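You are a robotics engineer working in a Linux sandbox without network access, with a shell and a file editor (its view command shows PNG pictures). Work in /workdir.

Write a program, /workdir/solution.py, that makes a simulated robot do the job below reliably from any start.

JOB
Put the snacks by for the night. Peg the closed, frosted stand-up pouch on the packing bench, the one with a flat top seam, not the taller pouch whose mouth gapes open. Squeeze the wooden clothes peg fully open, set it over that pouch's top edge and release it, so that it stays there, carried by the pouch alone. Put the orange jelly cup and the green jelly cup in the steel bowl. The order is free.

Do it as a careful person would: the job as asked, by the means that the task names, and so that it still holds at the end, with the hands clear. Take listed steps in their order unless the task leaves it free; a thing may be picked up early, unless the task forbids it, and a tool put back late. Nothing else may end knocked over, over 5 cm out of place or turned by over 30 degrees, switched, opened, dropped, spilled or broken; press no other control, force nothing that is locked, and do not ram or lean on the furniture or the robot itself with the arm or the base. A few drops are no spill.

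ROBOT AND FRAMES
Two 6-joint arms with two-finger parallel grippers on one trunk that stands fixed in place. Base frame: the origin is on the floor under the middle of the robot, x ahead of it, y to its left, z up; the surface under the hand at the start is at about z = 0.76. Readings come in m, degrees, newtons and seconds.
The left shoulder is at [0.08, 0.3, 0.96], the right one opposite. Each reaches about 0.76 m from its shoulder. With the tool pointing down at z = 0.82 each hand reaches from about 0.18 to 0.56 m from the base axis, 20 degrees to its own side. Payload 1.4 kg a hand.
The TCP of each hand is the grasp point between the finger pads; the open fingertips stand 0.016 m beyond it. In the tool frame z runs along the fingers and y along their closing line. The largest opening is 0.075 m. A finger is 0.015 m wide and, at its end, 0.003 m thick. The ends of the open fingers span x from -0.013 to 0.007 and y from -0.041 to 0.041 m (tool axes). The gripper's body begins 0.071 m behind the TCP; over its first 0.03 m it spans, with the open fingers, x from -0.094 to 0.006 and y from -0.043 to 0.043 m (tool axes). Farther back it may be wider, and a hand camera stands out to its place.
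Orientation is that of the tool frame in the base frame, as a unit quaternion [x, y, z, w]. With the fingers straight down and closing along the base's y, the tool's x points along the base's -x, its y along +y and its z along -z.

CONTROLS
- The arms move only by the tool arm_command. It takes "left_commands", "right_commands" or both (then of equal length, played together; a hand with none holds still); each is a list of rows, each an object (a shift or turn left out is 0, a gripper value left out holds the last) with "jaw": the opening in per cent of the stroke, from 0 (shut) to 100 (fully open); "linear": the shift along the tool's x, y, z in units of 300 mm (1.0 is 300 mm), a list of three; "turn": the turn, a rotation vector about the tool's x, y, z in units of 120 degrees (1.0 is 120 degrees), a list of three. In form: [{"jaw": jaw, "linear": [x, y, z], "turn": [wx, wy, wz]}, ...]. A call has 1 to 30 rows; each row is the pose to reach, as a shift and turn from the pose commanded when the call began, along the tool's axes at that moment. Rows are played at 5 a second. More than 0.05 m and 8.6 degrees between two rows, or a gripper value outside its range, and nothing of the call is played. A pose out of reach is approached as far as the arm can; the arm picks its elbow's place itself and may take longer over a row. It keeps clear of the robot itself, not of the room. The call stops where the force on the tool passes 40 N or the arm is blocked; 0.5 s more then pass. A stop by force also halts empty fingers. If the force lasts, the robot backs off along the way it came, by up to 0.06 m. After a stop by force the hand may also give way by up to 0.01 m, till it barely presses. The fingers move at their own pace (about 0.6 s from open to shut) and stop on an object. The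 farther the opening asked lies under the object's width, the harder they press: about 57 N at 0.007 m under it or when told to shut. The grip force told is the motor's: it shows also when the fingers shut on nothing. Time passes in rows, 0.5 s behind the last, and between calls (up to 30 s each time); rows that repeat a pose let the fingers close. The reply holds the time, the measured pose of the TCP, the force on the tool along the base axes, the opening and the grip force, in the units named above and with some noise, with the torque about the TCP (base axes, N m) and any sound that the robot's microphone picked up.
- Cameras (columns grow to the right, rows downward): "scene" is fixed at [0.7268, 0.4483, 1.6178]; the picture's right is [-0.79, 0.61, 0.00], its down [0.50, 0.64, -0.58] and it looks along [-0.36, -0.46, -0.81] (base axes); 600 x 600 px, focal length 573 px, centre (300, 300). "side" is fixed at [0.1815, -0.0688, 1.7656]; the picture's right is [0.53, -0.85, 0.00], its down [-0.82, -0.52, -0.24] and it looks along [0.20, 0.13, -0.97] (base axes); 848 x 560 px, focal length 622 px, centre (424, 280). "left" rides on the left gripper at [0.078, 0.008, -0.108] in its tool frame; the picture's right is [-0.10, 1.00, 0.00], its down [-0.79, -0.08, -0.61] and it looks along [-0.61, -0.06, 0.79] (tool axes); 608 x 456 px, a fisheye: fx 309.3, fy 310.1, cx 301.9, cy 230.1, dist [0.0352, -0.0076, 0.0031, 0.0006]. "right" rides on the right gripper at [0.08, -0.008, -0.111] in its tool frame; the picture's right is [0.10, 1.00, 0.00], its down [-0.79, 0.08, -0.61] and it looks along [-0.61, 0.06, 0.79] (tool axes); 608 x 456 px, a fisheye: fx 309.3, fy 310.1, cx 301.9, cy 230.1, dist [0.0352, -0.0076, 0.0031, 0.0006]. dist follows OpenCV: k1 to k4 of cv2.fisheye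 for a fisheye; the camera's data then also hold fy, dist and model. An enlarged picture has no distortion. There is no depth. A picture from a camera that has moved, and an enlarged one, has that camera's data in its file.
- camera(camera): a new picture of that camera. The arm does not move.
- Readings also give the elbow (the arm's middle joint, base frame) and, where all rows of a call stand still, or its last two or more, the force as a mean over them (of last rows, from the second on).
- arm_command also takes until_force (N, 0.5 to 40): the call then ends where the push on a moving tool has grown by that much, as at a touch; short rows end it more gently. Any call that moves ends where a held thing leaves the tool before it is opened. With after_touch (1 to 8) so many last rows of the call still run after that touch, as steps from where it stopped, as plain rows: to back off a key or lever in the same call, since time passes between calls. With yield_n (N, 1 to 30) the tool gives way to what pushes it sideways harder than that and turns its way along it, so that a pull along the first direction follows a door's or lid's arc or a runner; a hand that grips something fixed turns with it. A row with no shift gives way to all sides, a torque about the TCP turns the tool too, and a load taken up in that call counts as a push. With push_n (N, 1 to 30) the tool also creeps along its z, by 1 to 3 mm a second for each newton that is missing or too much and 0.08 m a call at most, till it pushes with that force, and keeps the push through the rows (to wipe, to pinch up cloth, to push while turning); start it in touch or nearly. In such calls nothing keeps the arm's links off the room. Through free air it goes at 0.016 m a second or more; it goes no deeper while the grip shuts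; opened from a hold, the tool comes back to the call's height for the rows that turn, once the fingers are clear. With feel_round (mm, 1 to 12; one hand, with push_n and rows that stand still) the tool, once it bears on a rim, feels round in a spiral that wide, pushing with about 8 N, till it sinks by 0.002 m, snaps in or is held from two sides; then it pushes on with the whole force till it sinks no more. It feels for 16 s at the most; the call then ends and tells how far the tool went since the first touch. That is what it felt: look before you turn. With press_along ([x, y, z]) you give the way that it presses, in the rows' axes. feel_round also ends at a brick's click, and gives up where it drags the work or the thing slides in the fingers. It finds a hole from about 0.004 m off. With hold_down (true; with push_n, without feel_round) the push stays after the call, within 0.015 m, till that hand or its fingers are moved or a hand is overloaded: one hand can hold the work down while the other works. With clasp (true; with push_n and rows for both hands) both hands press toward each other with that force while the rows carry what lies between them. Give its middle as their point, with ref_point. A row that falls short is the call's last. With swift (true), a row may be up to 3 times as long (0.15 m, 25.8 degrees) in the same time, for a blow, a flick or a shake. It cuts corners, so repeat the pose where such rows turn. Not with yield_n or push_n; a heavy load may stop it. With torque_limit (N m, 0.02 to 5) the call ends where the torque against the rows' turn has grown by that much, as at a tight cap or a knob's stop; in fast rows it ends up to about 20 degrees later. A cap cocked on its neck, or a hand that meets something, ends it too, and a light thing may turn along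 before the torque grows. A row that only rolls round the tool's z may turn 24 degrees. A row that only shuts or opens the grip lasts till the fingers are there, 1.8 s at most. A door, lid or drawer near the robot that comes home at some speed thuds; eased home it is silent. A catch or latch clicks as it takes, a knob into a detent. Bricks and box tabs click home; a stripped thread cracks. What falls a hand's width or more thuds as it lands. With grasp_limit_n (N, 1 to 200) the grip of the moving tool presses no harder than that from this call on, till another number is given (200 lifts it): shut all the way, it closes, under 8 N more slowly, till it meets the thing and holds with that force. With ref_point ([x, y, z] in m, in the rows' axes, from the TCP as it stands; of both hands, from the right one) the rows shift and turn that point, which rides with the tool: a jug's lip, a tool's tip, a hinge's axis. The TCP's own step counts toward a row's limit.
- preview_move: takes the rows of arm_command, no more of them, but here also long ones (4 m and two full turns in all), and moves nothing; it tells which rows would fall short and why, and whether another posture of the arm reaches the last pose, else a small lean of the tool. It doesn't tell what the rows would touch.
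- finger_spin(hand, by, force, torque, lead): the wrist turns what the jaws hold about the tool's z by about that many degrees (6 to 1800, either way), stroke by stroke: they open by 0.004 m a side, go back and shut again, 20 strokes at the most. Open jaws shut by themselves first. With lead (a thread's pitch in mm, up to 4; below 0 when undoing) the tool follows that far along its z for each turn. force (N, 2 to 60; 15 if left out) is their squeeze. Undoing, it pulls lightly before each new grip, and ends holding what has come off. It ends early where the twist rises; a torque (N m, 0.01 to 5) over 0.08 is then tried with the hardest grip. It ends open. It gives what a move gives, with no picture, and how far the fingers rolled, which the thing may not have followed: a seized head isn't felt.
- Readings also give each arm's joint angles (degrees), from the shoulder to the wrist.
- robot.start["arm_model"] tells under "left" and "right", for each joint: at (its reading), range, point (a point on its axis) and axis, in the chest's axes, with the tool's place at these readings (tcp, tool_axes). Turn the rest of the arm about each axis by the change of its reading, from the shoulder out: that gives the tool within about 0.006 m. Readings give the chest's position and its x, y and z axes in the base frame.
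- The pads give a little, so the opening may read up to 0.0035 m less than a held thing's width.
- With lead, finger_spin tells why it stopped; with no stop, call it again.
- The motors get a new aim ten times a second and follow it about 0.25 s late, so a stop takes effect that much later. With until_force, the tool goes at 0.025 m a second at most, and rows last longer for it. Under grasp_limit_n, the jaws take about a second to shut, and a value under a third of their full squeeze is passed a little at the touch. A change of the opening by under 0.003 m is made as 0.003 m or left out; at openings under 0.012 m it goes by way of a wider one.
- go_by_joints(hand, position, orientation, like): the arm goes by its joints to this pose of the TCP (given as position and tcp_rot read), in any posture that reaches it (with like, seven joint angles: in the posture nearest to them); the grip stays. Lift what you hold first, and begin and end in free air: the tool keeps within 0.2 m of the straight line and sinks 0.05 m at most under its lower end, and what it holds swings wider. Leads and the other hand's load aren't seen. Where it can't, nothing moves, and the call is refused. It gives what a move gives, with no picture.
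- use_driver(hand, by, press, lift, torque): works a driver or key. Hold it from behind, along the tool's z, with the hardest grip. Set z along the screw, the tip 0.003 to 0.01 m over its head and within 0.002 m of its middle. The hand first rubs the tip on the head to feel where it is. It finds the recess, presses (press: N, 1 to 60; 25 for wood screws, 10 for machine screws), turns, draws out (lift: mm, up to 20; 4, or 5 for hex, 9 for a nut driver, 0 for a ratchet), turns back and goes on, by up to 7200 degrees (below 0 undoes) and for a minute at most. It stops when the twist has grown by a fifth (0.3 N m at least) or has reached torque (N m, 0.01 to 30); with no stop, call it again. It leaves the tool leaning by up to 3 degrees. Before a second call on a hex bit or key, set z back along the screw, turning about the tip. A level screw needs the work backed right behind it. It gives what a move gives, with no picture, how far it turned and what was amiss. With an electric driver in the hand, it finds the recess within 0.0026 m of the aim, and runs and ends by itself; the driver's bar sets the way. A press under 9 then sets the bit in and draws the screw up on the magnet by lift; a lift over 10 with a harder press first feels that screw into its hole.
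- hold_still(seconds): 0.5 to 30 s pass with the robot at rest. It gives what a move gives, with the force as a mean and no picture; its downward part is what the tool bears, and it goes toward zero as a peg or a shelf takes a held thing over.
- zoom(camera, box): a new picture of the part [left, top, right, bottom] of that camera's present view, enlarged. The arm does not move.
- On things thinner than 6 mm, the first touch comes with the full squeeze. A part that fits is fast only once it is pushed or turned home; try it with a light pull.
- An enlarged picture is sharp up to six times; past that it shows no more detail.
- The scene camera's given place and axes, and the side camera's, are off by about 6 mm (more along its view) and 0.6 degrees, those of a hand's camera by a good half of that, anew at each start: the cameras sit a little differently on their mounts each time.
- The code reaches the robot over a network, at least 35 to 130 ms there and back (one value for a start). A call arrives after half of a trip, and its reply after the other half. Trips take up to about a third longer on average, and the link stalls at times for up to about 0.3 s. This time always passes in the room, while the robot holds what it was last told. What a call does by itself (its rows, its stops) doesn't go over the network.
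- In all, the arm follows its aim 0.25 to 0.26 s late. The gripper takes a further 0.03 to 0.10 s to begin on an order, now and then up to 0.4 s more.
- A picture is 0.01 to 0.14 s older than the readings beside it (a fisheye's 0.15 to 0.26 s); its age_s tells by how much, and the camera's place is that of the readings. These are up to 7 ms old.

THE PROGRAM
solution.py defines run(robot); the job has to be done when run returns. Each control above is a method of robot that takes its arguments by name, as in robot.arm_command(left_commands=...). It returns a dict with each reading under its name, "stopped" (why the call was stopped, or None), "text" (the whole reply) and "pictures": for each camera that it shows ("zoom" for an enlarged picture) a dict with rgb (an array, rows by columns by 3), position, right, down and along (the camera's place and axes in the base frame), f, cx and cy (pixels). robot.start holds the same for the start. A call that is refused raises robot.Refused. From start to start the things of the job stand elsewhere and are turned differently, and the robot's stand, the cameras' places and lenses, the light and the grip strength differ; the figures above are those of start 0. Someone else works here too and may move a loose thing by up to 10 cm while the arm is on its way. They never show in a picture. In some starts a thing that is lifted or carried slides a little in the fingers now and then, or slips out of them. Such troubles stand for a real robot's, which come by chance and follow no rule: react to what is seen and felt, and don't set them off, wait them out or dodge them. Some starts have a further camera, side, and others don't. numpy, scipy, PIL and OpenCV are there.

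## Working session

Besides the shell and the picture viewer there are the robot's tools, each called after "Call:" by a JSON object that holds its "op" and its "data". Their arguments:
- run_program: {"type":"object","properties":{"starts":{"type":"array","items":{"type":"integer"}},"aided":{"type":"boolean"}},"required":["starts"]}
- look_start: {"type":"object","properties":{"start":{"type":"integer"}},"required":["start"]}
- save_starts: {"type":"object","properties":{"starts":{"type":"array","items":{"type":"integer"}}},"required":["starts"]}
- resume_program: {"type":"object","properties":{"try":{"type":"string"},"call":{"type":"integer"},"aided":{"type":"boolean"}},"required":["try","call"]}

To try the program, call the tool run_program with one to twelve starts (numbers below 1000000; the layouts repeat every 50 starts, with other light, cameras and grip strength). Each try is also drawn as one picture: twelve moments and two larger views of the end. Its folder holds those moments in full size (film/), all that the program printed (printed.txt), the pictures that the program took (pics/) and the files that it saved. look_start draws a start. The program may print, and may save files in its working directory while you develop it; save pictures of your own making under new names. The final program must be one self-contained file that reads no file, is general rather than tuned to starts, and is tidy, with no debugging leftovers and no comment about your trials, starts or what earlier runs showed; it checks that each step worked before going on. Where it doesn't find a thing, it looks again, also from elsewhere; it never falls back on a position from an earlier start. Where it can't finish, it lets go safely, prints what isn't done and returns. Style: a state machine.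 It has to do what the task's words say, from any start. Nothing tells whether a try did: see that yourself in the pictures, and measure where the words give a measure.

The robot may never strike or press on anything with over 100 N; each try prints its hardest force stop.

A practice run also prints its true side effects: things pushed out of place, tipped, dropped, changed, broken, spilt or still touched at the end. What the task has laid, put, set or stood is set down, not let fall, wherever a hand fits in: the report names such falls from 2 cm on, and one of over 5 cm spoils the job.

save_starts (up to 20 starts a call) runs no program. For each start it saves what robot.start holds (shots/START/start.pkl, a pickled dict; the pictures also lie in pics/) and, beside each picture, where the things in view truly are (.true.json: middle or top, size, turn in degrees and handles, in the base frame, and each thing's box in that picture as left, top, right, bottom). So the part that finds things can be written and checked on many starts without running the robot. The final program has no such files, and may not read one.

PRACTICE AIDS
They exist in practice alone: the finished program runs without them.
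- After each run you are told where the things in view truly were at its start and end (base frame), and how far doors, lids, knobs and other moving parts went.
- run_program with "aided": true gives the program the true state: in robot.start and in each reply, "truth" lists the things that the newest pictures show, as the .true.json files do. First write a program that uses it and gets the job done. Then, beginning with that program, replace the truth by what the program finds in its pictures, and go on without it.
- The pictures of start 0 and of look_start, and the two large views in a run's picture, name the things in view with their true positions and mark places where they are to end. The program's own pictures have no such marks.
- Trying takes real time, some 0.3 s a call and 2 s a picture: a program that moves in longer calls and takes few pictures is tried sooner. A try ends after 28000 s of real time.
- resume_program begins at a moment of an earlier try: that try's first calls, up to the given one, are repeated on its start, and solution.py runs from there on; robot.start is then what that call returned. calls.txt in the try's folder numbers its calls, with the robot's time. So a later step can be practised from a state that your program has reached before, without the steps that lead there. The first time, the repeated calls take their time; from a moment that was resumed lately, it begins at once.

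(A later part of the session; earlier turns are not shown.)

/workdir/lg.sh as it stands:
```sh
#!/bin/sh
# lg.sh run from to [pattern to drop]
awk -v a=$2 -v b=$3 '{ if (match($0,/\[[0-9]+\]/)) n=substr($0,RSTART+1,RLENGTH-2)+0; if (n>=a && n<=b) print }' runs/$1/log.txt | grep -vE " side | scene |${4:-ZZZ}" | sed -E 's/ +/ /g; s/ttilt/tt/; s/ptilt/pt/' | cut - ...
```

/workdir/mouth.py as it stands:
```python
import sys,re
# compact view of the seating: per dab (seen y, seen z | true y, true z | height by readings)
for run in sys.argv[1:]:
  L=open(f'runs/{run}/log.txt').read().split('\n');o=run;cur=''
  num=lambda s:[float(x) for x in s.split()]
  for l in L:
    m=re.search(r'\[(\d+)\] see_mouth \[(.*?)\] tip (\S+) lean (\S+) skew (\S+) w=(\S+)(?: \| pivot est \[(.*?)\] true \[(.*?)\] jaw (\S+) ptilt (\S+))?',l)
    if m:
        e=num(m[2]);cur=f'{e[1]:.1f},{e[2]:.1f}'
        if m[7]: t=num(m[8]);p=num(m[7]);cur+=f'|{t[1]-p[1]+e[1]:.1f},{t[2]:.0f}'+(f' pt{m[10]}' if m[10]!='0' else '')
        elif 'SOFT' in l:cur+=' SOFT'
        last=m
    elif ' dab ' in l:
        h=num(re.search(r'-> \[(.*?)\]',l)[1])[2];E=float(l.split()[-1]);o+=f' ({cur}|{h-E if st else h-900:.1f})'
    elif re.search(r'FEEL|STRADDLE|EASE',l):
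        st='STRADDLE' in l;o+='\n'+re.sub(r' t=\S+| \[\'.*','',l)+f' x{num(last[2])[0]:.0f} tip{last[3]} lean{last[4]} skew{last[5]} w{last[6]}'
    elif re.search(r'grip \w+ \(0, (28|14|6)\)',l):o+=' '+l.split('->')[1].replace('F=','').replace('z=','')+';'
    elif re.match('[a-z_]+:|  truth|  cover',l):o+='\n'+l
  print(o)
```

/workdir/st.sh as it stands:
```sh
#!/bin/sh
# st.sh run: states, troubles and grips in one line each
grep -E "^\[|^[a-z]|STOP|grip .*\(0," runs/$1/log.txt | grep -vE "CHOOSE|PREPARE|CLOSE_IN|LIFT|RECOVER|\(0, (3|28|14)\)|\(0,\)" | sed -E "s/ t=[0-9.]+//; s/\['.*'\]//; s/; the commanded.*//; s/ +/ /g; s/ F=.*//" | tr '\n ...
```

Call:
{"op": "run_program", "data": {"starts": [22,24,25,26], "aided": true}}

```text
start 22: the program ran to its end; ended at 547 s after 291 calls; force stops 0; side effects: none; picture: runs/098_start22/film.png
truly, at the start (base frame, m): clothes peg jaw middle [0.4, -0.084, 0.769], turned to -0.0 degrees (shut 0.0, open 12.0); clothes peg middle [0.396, -0.082, 0.763], turned -23.0 degrees; green wafer roll pouch middle [0.604, 0.025, 0.84], turned -121.0 degrees; jelly cup middle [0.292, -0.01, 0.771], turned 32.0 degrees; steel mixing bowl middle [0.658, -0.204, 0.805], turned 42.0 degrees; jelly cup middle [0.244, -0.189, 0.771], turned -96.0 degrees; memo pad middle [0.529, 0.23, 0.764], turned -110.0 degrees; clear wrapper middle [0.571, 0.261, 0.76], its own corners [[0.538, 0.299, 0.76], [0.53, 0.23, 0.76], [0.605, 0.222, 0.76], [0.612, 0.291, 0.76]], 100% lying open; sealer timer dial middle [0.511, -0.465, 0.791], turned to 0.0 degrees (shut 0.0, open 240.0); sealer arm middle [0.663, -0.47, 0.902], turned to -0.0 degrees (shut 0.0, open 20.0); heat sealer middle [0.68, -0.47, 0.809],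 turned -90.0 degrees; tea carton flap middle [0.677, 0.112, 0.768], turned to 52.0 degrees (shut 0.0, open 88.0); tea carton middle [0.743, 0.117, 0.772], turned 94.0 degrees; spiral biscuit middle [0.802, 0.363, 0.791], turned 128.0 degrees; spiral biscuit middle [0.801, 0.36, 0.778], turned -111.0 degrees; spiral biscuit middle [0.807, 0.337, 0.777], turned 137.0 degrees
truly, at the end (base frame, m): clothes peg jaw middle [0.586, -0.009, 0.949], turned to 6.3 degrees (shut 0.0, open 12.0); clothes peg middle [0.592, -0.012, 0.953], turned -130.0 degrees; green wafer roll pouch middle [0.604, 0.025, 0.84], turned -120.0 degrees; jelly cup middle [0.662, -0.225, 0.775], turned 20.0 degrees; steel mixing bowl middle [0.658, -0.204, 0.805], turned 42.0 degrees; jelly cup middle [0.656, -0.189, 0.775], turned 171.0 degrees; sealer timer dial middle [0.511, -0.465, 0.791], turned to 0.0 degrees (shut 0.0, open 240.0); memo pad middle [0.529, 0.23, 0.764], turned -110.0 degrees; sealer arm middle [0.663, -0.47, 0.902], turned to -0.0 degrees (shut 0.0, open 20.0); clear wrapper middle [0.571, 0.261, 0.76], its own corners [[0.538, 0.299, 0.76], [0.53, 0.23, 0.76], [0.605, 0.222, 0.76], [0.612, 0.291, 0.76]], 100% lying open; heat sealer middle [0.68, -0.47, 0.809], turned -90.0 degrees
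truly, parts that move: clothes peg jaw turns from 0 (shut) to 12 (open) degrees: -0 at the start, -0 to 12 on the way, 6.3 at the end; sealer timer dial turns from 0 (shut) to 240 (open) degrees: 0 at the start, 0 to 0 on the way, 0 at the end; sealer arm turns from 0 (shut) to 20 (open) degrees: -0 at the start, -0 to -0 on the way, -0 at the end; tea carton flap turns from 0 (shut) to 88 (open) degrees: 52 at the start, 52 to 52 on the way, 52 at the end
no side
   STOP stopped in row 5 (right hand): the held thing left the tool; the commanded pose is now the measured one
lift: the peg is not in the right hand
hover: the pouch is not where it was
All done.

start 24: the program ran to its end; ended at 396 s after 240 calls; force stops 0; side effects: none; picture: runs/098_start24/film.png
truly, at the start (base frame, m): clothes peg jaw middle [0.347, 0.039, 0.769], turned to -0.0 degrees (shut 0.0, open 12.0); clothes peg middle [0.344, 0.035, 0.763], turned 51.0 degrees; green wafer roll pouch middle [0.507, 0.065, 0.84], turned -131.0 degrees; jelly cup middle [0.531, 0.268, 0.771], turned -129.0 degrees; steel mixing bowl middle [0.725, -0.095, 0.805], turned -101.0 degrees; jelly cup middle [0.384, -0.086, 0.771], turned -58.0 degrees; sealer timer dial middle [0.611, -0.365, 0.791], turned to 0.0 degrees (shut 0.0, open 240.0); memo pad middle [0.629, 0.33, 0.764], turned -110.0 degrees; clear wrapper middle [0.671, 0.361, 0.76], its own corners [[0.638, 0.399, 0.76], [0.63, 0.33, 0.76], [0.705, 0.322, 0.76], [0.712, 0.391, 0.76]], 100% lying open; sealer arm middle [0.763, -0.37, 0.902], turned to -0.0 degrees (shut 0.0, open 20.0); heat sealer middle [0.78, -0.37, 0.809], turned -90.0 degrees; tea carton flap middle [0.777, 0.212, 0.768], turned to 52.0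 degrees (shut 0.0, open 88.0)
truly, at the end (base frame, m): clothes peg jaw middle [0.482, 0.022, 0.948], turned to 5.0 degrees (shut 0.0, open 12.0); clothes peg middle [0.478, 0.026, 0.953], turned 174.0 degrees; green wafer roll pouch middle [0.507, 0.065, 0.84], turned -130.0 degrees; jelly cup middle [0.735, -0.071, 0.775], turned 169.0 degrees; steel mixing bowl middle [0.725, -0.095, 0.805], turned -101.0 degrees; jelly cup middle [0.75, -0.116, 0.78], turned -17.0 degrees; sealer timer dial middle [0.611, -0.365, 0.791], turned to 0.0 degrees (shut 0.0, open 240.0); memo pad middle [0.629, 0.33, 0.764], turned -110.0 degrees; sealer arm middle [0.763, -0.37, 0.902], turned to -0.0 degrees (shut 0.0, open 20.0); clear wrapper middle [0.671, 0.361, 0.76], its own corners [[0.638, 0.399, 0.76], [0.63, 0.33, 0.76], [0.705, 0.322, 0.76], [0.712, 0.391, 0.76]], 100% lying open
truly, parts that move: clothes peg jaw turns from 0 (shut) to 12 (open) degrees: -0 at the start, -0 to 12 on the way, 5 at the end; sealer timer dial turns from 0 (shut) to 240 (open) degrees: 0 at the start, 0 to 0 on the way, 0 at the end; sealer arm turns from 0 (shut) to 20 (open) degrees: -0 at the start, -0 to -0 on the way, -0 at the end; tea carton flap turns from 0 (shut) to 88 (open) degrees: 52 at the start, 52 to 52 on the way, 52 at the end
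take: the green is not where it was
All done.

start 25: the program ran to its end; ended at 460 s after 260 calls; force stops 0; side effects: none; picture: runs/098_start25/film.png
truly, at the start (base frame, m): clothes peg jaw middle [0.374, 0.025, 0.769], turned to -0.0 degrees (shut 0.0, open 12.0); clothes peg middle [0.371, 0.029, 0.763], turned -54.0 degrees; green wafer roll pouch middle [0.644, 0.08, 0.84], turned 42.0 degrees; jelly cup middle [0.524, 0.098, 0.771], turned 59.0 degrees; steel mixing bowl middle [0.723, -0.281, 0.805], turned 115.0 degrees; jelly cup middle [0.439, -0.1, 0.771], turned -100.0 degrees; memo pad middle [0.629, 0.23, 0.764], turned -110.0 degrees; sealer timer dial middle [0.611, -0.465, 0.791], turned to 0.0 degrees (shut 0.0, open 240.0); clear wrapper middle [0.671, 0.261, 0.76], its own corners [[0.638, 0.299, 0.76], [0.63, 0.23, 0.76], [0.705, 0.222, 0.76], [0.712, 0.291, 0.76]], 100% lying open; sealer arm middle [0.763, -0.47, 0.902], turned to -0.0 degrees (shut 0.0, open 20.0); heat sealer middle [0.78, -0.47, 0.809], turned -90.0 degrees; tea carton flap middle [0.777, 0.112, 0.768], turned to 52.0 degrees (shut 0.0, open 88.0)
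truly, at the end (base frame, m): clothes peg jaw middle [0.604, 0.047, 0.949], turned to 3.8 degrees (shut 0.0, open 12.0); clothes peg middle [0.608, 0.042, 0.954], turned -37.0 degrees; green wafer roll pouch middle [0.644, 0.08, 0.84], turned 41.0 degrees; jelly cup middle [0.731, -0.254, 0.775], turned -6.0 degrees; steel mixing bowl middle [0.723, -0.28, 0.805], turned 115.0 degrees; jelly cup middle [0.724, -0.301, 0.775], turned -115.0 degrees; sealer timer dial middle [0.611, -0.465, 0.791], turned to 0.0 degrees (shut 0.0, open 240.0); memo pad middle [0.629, 0.23, 0.764], turned -110.0 degrees; clear wrapper middle [0.671, 0.261, 0.76], its own corners [[0.638, 0.299, 0.76], [0.63, 0.23, 0.76], [0.705, 0.222, 0.76], [0.712, 0.291, 0.76]], 100% lying open
truly, parts that move: clothes peg jaw turns from 0 (shut) to 12 (open) degrees: -0 at the start, -0 to 12 on the way, 3.8 at the end; sealer timer dial turns from 0 (shut) to 240 (open) degrees: 0 at the start, 0 to 0 on the way, 0 at the end; sealer arm turns from 0 (shut) to 20 (open) degrees: -0 at the start, -0 to -0 on the way, -0 at the end; tea carton flap turns from 0 (shut) to 88 (open) degrees: 52 at the start, 52 to 52 on the way, 52 at the end
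   STOP stopped in row 5 (right hand): the held thing left the tool; the commanded pose is now the measured one
lift: the peg is not in the right hand
take: the peg is not where it was
hover: the right arm cannot reach
All done.

start 26: the program ran to its end; ended at 365 s after 230 calls; force stops 0; side effects: none; picture: runs/098_start26/film.png
truly, at the start (base frame, m): clothes peg jaw middle [0.471, -0.013, 0.769], turned to -0.0 degrees (shut 0.0, open 12.0); clothes peg middle [0.468, -0.01, 0.763], turned -44.0 degrees; green wafer roll pouch middle [0.494, 0.061, 0.84], turned 5.0 degrees; jelly cup middle [0.367, 0.156, 0.771], turned -137.0 degrees; steel mixing bowl middle [0.604, -0.219, 0.805], turned 18.0 degrees; jelly cup middle [0.393, -0.072, 0.771], turned -136.0 degrees; memo pad middle [0.579, 0.28, 0.764], turned -110.0 degrees; sealer timer dial middle [0.561, -0.415, 0.791], turned to 0.0 degrees (shut 0.0, open 240.0); clear wrapper middle [0.621, 0.311, 0.76], its own corners [[0.588, 0.349, 0.76], [0.58, 0.28, 0.76], [0.655, 0.272, 0.76], [0.662, 0.341, 0.76]], 100% lying open; sealer arm middle [0.713, -0.42, 0.902], turned to -0.0 degrees (shut 0.0, open 20.0); heat sealer middle [0.73, -0.42, 0.809], turned -90.0 degrees; tea carton flap middle [0.727, 0.162, 0.768], turned to 52.0 degrees (shut 0.0, open 88.0); foil tea packet middle [0.795, 0.167, 0.77], turned 94.0 degrees; tea carton middle [0.793, 0.167, 0.772], turned 94.0 degrees
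truly, at the end (base frame, m): clothes peg jaw middle [0.447, 0.062, 0.948], turned to 4.2 degrees (shut 0.0, open 12.0); clothes peg middle [0.449, 0.056, 0.953], turned -143.0 degrees; green wafer roll pouch middle [0.493, 0.062, 0.84], turned 4.0 degrees; jelly cup middle [0.587, -0.201, 0.776], turned 158.0 degrees; steel mixing bowl middle [0.604, -0.219, 0.805], turned 18.0 degrees; jelly cup middle [0.595, -0.235, 0.775], turned -99.0 degrees; sealer timer dial middle [0.561, -0.415, 0.791], turned to 0.0 degrees (shut 0.0, open 240.0); memo pad middle [0.579, 0.28, 0.764], turned -110.0 degrees; clear wrapper middle [0.621, 0.311, 0.76], its own corners [[0.588, 0.349, 0.76], [0.58, 0.28, 0.76], [0.655, 0.272, 0.76], [0.662, 0.341, 0.76]], 100% lying open; sealer arm middle [0.713, -0.42, 0.902], turned to -0.0 degrees (shut 0.0, open 20.0)
truly, parts that move: clothes peg jaw turns from 0 (shut) to 12 (open) degrees: -0 at the start, -0 to 12 on the way, 4.2 at the end; sealer timer dial turns from 0 (shut) to 240 (open) degrees: 0 at the start, 0 to 0 on the way, 0 at the end; sealer arm turns from 0 (shut) to 20 (open) degrees: -0 at the start, -0 to -0 on the way, -0 at the end; tea carton flap turns from 0 (shut) to 88 (open) degrees: 52 at the start, 52 to 52 on the way, 52 at the end
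lift: the peg is not in the left hand
All done.
```

```bash
cd /workdir; for r in 22 25 26; do ./st.sh 098_start$r | sed 's/.*PUT_IN_BOWL//'; python3 mouth.py 098_start$r | grep -vE "^(lift|take)" | cut -c1-900; done
```

```text
 right|[84] INSPECT right|[91] TAKE right| [100] grip right (0, 200) -> 0.0089|[101] RELAY right|[113] INSPECT right|[120] TAKE right| [132] grip right (0, 200) -> 0.008| STOP stopped in row 5 (right hand): the held thing left the tool|lift: the peg is not in the right hand|[142] INSPECT right|[149] TAKE right| [162] grip right (0, 200) -> 0.0078|[167] APPROACH right|[169] HOVER right|[184] FEEL_EDGE right|[205] STRADDLE right|[212] EASE right|[217] STRADDLE right|[225] APPROACH right|[226] HOVER right|hover: the pouch is not where it was|[239] APPROACH right|[240] HOVER right|[254] FEEL_EDGE right|[269] STRADDLE right|[282] EASE right| [284] grip right (0, 6) -> 0.0093|[284] LET_GO right|[287] CHECK_PEG right|
098_start22  0.0082 30.7 767.9;  0.0082 31.4 768.1;
[184] FEEL_EDGE x45 tip-0.3 lean4.2 skew0.1 w0.008 (8.5,5.6|8.9,5|19.4) (8.0,7.6|9.5,8|22.0) (7.5,6.1|7.5,6|19.8) (6.5,5.5|6.6,6|19.6) (5.7,2.2|6.3,2|16.4) (5.9,1.2|7.1,0|14.3) (5.5,1.5|6.4,1|15.6) (4.8,0.6|4.7,0|14.7) (5.6,0.2|5.9,-1|14.0) (5.2,0.1|5.1,-1|14.6)
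[205] STRADDLE x53 tip-2.3 lean13.2 skew0.4 w0.0077 (1.0,0.7|1.0,-1|0.4) (-1.2,-1.0|-0.9,-3|-1.4) (-1.2,-3.3|-0.8,-5|-3.3)
[212] EASE x58 tip-3.4 lean16.1 skew1.4 w0.0078  0.0081 16.2 909.5;  0.0078 28.4 909.1;  0.0078 30.7 908.3;
[217] STRADDLE x58 tip-3.4 lean16.1 skew1.4 w0.0078 (-0.9,-1.9|-1.6,-7|-4.9) (-2.7,-1.4|-2.5,-3|-1.6)  0.0078 31.1 942.5;  0.0078 30.7 941.7;
hover: the pouch is not where it was  0.0079 24.7 954.5;  0.0078 31.1 953.3;
[254] FEEL_EDGE x42 tip0.1 lean1.2 skew-0.5 w0.0078 (6.2,5.2|5.6,3|16.8) (5.8,4.6|5.6,2|15.9) (5.9,4.7|5.2,3|16.0) (6.3,3.1|5.1,0|13.5) (5.2,2.6|5.1,0|13.9) (5.3,2.8|5.2,0|13.8) (5.5,2.5|5.6,0|13.7)
[269] STRADDLE x40 tip-1.5 lean0.8 skew-0.4 w0.0077 (1.1,2.8|1.4,0|0.3) (-0.1,2.5|0.1,-1|-1.2) (-0.8,1.0|-1.0,-1|-1.1) (-0.8,-1.2|-1.5,-3|-3.3) (-1.5,-2.0|-1.1,-4|-4.3) (-0.8,0.7|-0.7,-3|-3.1)
[282] EASE x39 tip-1.9 lean1.1 skew-0.1 w0.0077  0.0079 16.7 911.0;  0.0093 7.0 910.9;
  truth [([0.589, -0.011, 0.953], 6.3, None, [0.586, -0.009, 0.949]), (None, None, 88, [0.592, -0.012, 0.953]), (None, None, 0, [0.604, 0.025, 0.84])]
  cover 1.00
 right|[84] INSPECT right|[91] TAKE right| [106] grip left (0, 200) -> 0.0092|[107] RELAY left|[118] INSPECT left|[125] TAKE right| [135] grip right (0, 200) -> 0.0067| STOP stopped in row 5 (right hand): the held thing left the tool|lift: the peg is not in the right hand|[145] INSPECT right|[152] TAKE right|take: the peg is not where it was|[159] INSPECT right|[166] TAKE right| [178] grip right (0, 200) -> 0.0068|[183] APPROACH right|[185] HOVER right|hover: the right arm cannot reach|[194] APPROACH right|[195] HOVER right|[207] FEEL_EDGE right|[228] STRADDLE right|[251] EASE right| [253] grip right (0, 6) -> 0.0095|[253] LET_GO right|[256] CHECK_PEG right|
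098_start25  0.0068 31.1 759.6;  0.0068 31.3 759.7;
hover: the right arm cannot reach  0.007 27.1 960.4;  0.007 31.3 960.4;
[207] FEEL_EDGE x-44 tip0.7 lean10.0 skew-0.8 w0.007 (9.5,5.8|9.0,5|37.6) (9.4,6.3|8.3,5|38.7) (8.2,4.5|7.6,4|36.9) (7.3,2.4|6.3,2|35.3) (6.3,0.2|6.5,0|33.2) (5.9,1.4|5.7,1|33.8) (5.4,0.0|5.7,0|32.8) (5.3,0.3|5.0,0|32.9) (4.3,-0.1|3.8,0|32.1) (5.6,0.1|5.1,0|32.2)
[228] STRADDLE x-47 tip-1.1 lean3.1 skew0.0 w0.0068 (1.2,-4.1|1.9,-4|-3.8) (0.3,-1.9|0.5,-2|-1.9) (0.5,-2.4|1.3,-2|-2.0) (0.3,-4.7|0.5,-5|-4.3) (0.2,-2.7|0.6,-5|-4.4) (0.2,-4.0|0.6,-5|-4.5) (-0.2,-0.2|0.5,-1|-1.2) (0.0,-4.3|-0.2,-4|-3.6) (0.1,-4.5|0.4,-5|-4.5) (-0.2,0.0|-0.3,-1|-0.5) (0.9,-3.0|1.2,-3|-2.5)
[251] EASE x-48 tip-0.8 lean3.9 skew0.5 w0.0068  0.007 15.9 929.9;  0.0095 6.6 929.7;
  truth [([0.606, 0.044, 0.954], 3.8, None, [0.604, 0.047, 0.949]), (None, None, 91, [0.608, 0.042, 0.954]), (None, None, 0, [0.644, 0.08, 0.84])]
  cover 1.00
 right|[89] INSPECT right|[96] TAKE left| [117] grip left (0, 200) -> 0.0|lift: the peg is not in the left hand|[123] INSPECT left|[130] TAKE left| [145] grip right (0, 200) -> 0.0108|[146] RELAY right|[157] INSPECT right|[164] TAKE left| [179] grip left (0, 200) -> 0.0074|[184] APPROACH left|[186] HOVER left|[199] FEEL_EDGE left|[218] STRADDLE left|[221] EASE left| [223] grip left (0, 6) -> 0.0097|[223] LET_GO left|[226] CHECK_PEG left|
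098_start26
[199] FEEL_EDGE x-44 tip0.3 lean1.6 skew-0.0 w0.0077 (7.1,7.3|6.8,6|40.9) (8.3,5.6|7.6,5|40.2) (7.5,3.8|6.6,3|38.7) (6.8,0.7|6.7,1|36.4) (5.5,1.1|5.5,1|36.4) (6.5,-0.1|6.7,0|35.3) (5.8,0.5|5.7,0|35.1) (5.5,0.3|4.7,0|35.0) (5.4,-0.1|5.4,0|34.9)
[218] STRADDLE x-45 tip0.9 lean-2.3 skew-0.7 w0.0076 (1.7,-2.1|1.7,-4|-3.1)
[221] EASE x-48 tip1.2 lean-4.2 skew0.4 w0.0076  0.0083 15.2 932.2;  0.0097 7.6 932.1;
  truth [([0.448, 0.059, 0.953], 4.2, None, [0.447, 0.062, 0.948]), (None, None, 94, [0.449, 0.056, 0.953]), (None, None, 0, [0.493, 0.062, 0.84])]
  cover 1.00
```

```bash
cd /workdir; ./lg.sh 098_start26 96 118 "ZZZ" 200 | awk '!s[$1 $3 $4]++' | sed -E 's/#[0-9]+ //'; ./lg.sh 098_start22 224 238 "peg q" 200| sed -E 's/#[0-9]+ //' | cut -c1-170 | awk 'NR<14 || NR%3==0'
```

```text
[96] t=122.4 TAKE ['peg'] left
 [96] onto_bench left -1.00
 [96] onto_bench right -2.97
 [97] grip left (0.028,) -> 0.0283 F=0.0
 [99] left peg q=0.98 at [464.2 -27.6 778.3] err [ -3.8 -17.6 12.3] yaw 2.1 tt 0 intool [15.2 4.1 58.2] up [ 0.1 -0.4 57.3]
 [100] line left left [-4.6 0.5 -4.1 -0.2 -0.9 -0.2] F=[5.4, -7.0, -1.0] w=0.0283
 [101] left peg q=0.99 at [466.1 -27.6 778.3] err [ -1.9 -17.6 12.3] yaw 1.7 tt 0 intool [ 2. -0.4 64.4] up [ 1.5 -0.8 57.3]
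 [102] line left left [ 3.7 -0.7 5.6 -0.1 0.6 0.1] F=[-9.2, 9.0, 1.1] w=0.0283
 [103] line left left [ 1.2 0.4 -0.2 0.1 0. -0.1] F=[-1.6, 1.5, 1.2] w=0.0283
[103] t=138.4 CLOSE_IN ['peg'] left
 [104] left peg q=0.99 at [465.2 -27.1 775.6] err [ -2.8 -17.1 9.6] yaw 1.6 tt 0 intool [11.5 -3.2 39.8] up [ 1.8 -0.5 57.3]
 [105] line left left [ 0.9 -0.1 1.9 0.2 0.2 0.3] F=[-0.9, -1.1, 1.6] w=0.0283
 [106] left peg q=0.99 at [464.4 -26.4 774.8] err [ -3.6 -16.4 8.8] yaw 1.5 tt 0 intool [10.7 -2.7 20.3] up [ 2. -0.3 57.3]
 [107] line left left [-2.2 0.7 -2.9 -0.4 -0.3 -0.3] F=[2.8, -5.0, 1.5] w=0.0283
 [108] left peg q=0.99 at [463.9 -24.8 775.7] err [ -4.1 -14.8 9.7] yaw 1.3 tt 0 intool [ 7.5 -0.6 14.2] up [ 1.3 0.7 57.3]
 [109] line left left [-1.6 -0.1 -2.6 0.4 -0.5 -0.1] F=[4.3, -4.2, -0.8] w=0.0283
 [110] left peg q=0.99 at [463.6 -25.4 777.1] err [ -4.4 -15.4 11.1] yaw 1.7 tt 0 intool [ 6.4 -2.6 14. ] up [ 1.3 0.5 57.3]
 [111] line left left [-0.6 -0.2 -0.4 -0.2 -0. 0.3] F=[9.5, -9.5, -1.1] w=0.0283
 [112] left peg q=1.00 at [464.6 -26.9 778.3] err [ -3.4 -16.9 12.3] yaw 1.9 tt 0 intool [ 6. -2.3 16.8] up [ 2.1 -0.1 57.3]
 [113] line left left [ 2.8 0.2 4.7 -0. 0.7 -0. ] F=[-5.8, 5.5, 0.2] w=0.0283
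 [114] left peg q=0.99 at [463.1 -28.3 775.2] err [ -4.9 -18.3 9.2] yaw 1.2 tt 0 intool [12.3 -4.9 25. ] up [ 2.2 -0.5 57.3]
 [115] line left left [ 1.8 -0.5 1. -0.1 0.3 0. ] F=[-0.2, 0.3, 1.1] w=0.0283
 [116] left peg q=1.00 at [462.7 -27.6 775.8] err [ -5.3 -17.6 9.8] yaw 1.4 tt 0 intool [10.9 -2.6 18.3] up [ 1.3 0.1 57.3]
[116] t=152.3 LIFT ['peg'] left
 [117] grip left (0, 200) -> 0.0 F=41.9 z=778.0
lift: the peg is not in the left hand
[117] t=155.0 RECOVER ['peg'] left
 [118] grip left (0.044,) -> 0.0443 F=0.0
 [224] right pouch q=0.94 at [600.1 23.5 858.5] err [-3.9 -1.5 -6. ] yaw -2.2 tt 0 intool [ 56.5 -0.3 113.7] up [ 1.4 -2.1 57.2]
 [224] see_mouth [58.3 -2. -1.8] tip -3.1 lean 17.0 skew 2.3 w=0.0077 | pivot est [47.6 -0.1 -3.5] true [50. -0.1 -4. ] jaw 12.0 pt 0
 [225] line right left [-2. 0.2 -2.2 0. 0. 0. ] F=[-4.7, -1.7, -2.3] w=0.0078
[225] t=384.0 APPROACH ['peg'] right
[226] t=386.1 HOVER ['peg'] right
 [227] grip right (0, 28) -> 0.0078 F=31.1 z=942.5
 [228] grip right (0,) -> 0.0076 F=50.0 z=941.9
 [229] grip right (0, 28) -> 0.0078 F=30.7 z=941.7
 [231] right pouch q=0.88 at [601.9 23.4 855.7] err [-2.1 -1.6 -8.8] yaw -2.3 tt 0 intool [ 97.8 5.5 150. ] up [ 1. -2.8 57.2]
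 [231] see_mouth [94.3 -7.4 30.1] tip 2.1 lean 6.8 skew -2.8 w=0.0078 | pivot est [90. -8.7 29.9] true [93.1 -9.5 29. ] jaw 12.0 pt 0
 [232] line right left [ 0.2 -0.5 0.9 0.3 -0.1 -0.2] F=[-5.5, -1.0, 0.2] w=0.0078
 [234] right pouch q=0.38 at [602.2 29.2 856.4] err [-1.8 4.2 -8.1] yaw -2.0 tt 0 intool [110.3 12.8 99.2] up [ 0.7 -2.4 57.2]
 [234] right pouch q=0.00 at [612.5 31.3 867.5] err [8.5 6.3 3. ] yaw -12.0 tt 0 intool [ 97.6 5.1 102.6] up [-1.9 -3.5 57.2]
 [234] right pouch q=0.00 at [594.5 20.8 878.2] err [-9.5 -4.2 13.7] yaw 4.2 tt 0 intool [92.5 16. 82.5] up [-6.3 -2.7 56.9]
 [234] right pouch q=0.00 at [602.1 29. 873.3] err [-1.9 4. 8.8] yaw -10.0 tt 0 intool [94.2 13.2 94.2] up [-2. -3.4 57.2]
 [234] right pouch q=0.00 at [605.8 23.7 836.8] err [ 1.8 -1.3 -27.7] yaw -8.9 tt 0 intool [129.9 6.6 101.6] up [ 8.1 -1.3 56.7]
 [234] right pouch q=0.00 at [589.3 26. 839. ] err [-14.7 1. -25.5] yaw -12.6 tt 0 intool [129.8 22.2 95.4] up [ 4.9 -1.7 57.1]
hover: the pouch is not where it was
 [236] grip right (0, 3) -> 0.0116 F=5.7 z=969.3
```

```bash
cd /workdir; ls; wc -l src/*.py; cat build.sh; cat noside.txt
```

```text
__pycache__
build.sh
dev.py
e1.py
e10.py
e11.py
e12.py
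e13.py
e14.py
e15.py
e16.py
e17.py
e18.py
e19.py
e2.py
e3.py
e4.py
e5.py
e6.py
e7.py
e8.py
e9.py
ed.py
exp.sh
exp_head.py
hovers.pkl
kin.py
lab.py
lg.sh
lying.pkl
mode.txt
mont.py
mouth.py
noside.txt
o1.txt
o2.txt
p1.py
pics
rings.pkl
runs
shots
show.py
solution.py
src
src_old1
src_old2
src_old3
st.sh
start0
strip.py
t1.py
t10.py
t11.py
t12.py
t13.py
t14.py
t15.py
t16.py
t17.py
t18.py
t19.py
t2.py
t20.py
t21.py
t22.py
t23.py
t24.py
t25.py
t26.py
t27.py
t28.py
t29.py
t3.py
t30.py
t31.py
t32.py
t33.py
t34.py
t35.py
t36.py
t4.py
t40.py
t41.py
t42.py
t43.py
t44.py
t45.py
t46.py
t47.py
t48.py
t49.py
t5.py
t50.py
t51.py
t52.py
t53.py
t54.py
t55.py
t56.py
t6.py
t7.py
t8.py
t9.py
truth.py
v
x_rel.py
x_slip.py
x_stroke.py
  137 src/a_geometry.py
  439 src/b_vision.py
  228 src/c_arm.py
  264 src/d_plan.py
  627 src/e_job.py
  101 src/z_debug.py
 1796 total
#!/bin/sh
cd /workdir
if [ "$1" = final ]; then cat src/[a-y]_*.py > solution.py; else cat src/*.py > solution.py; fi
python3 -c "import ast;ast.parse(open('solution.py').read())" && wc -l solution.py
half
```

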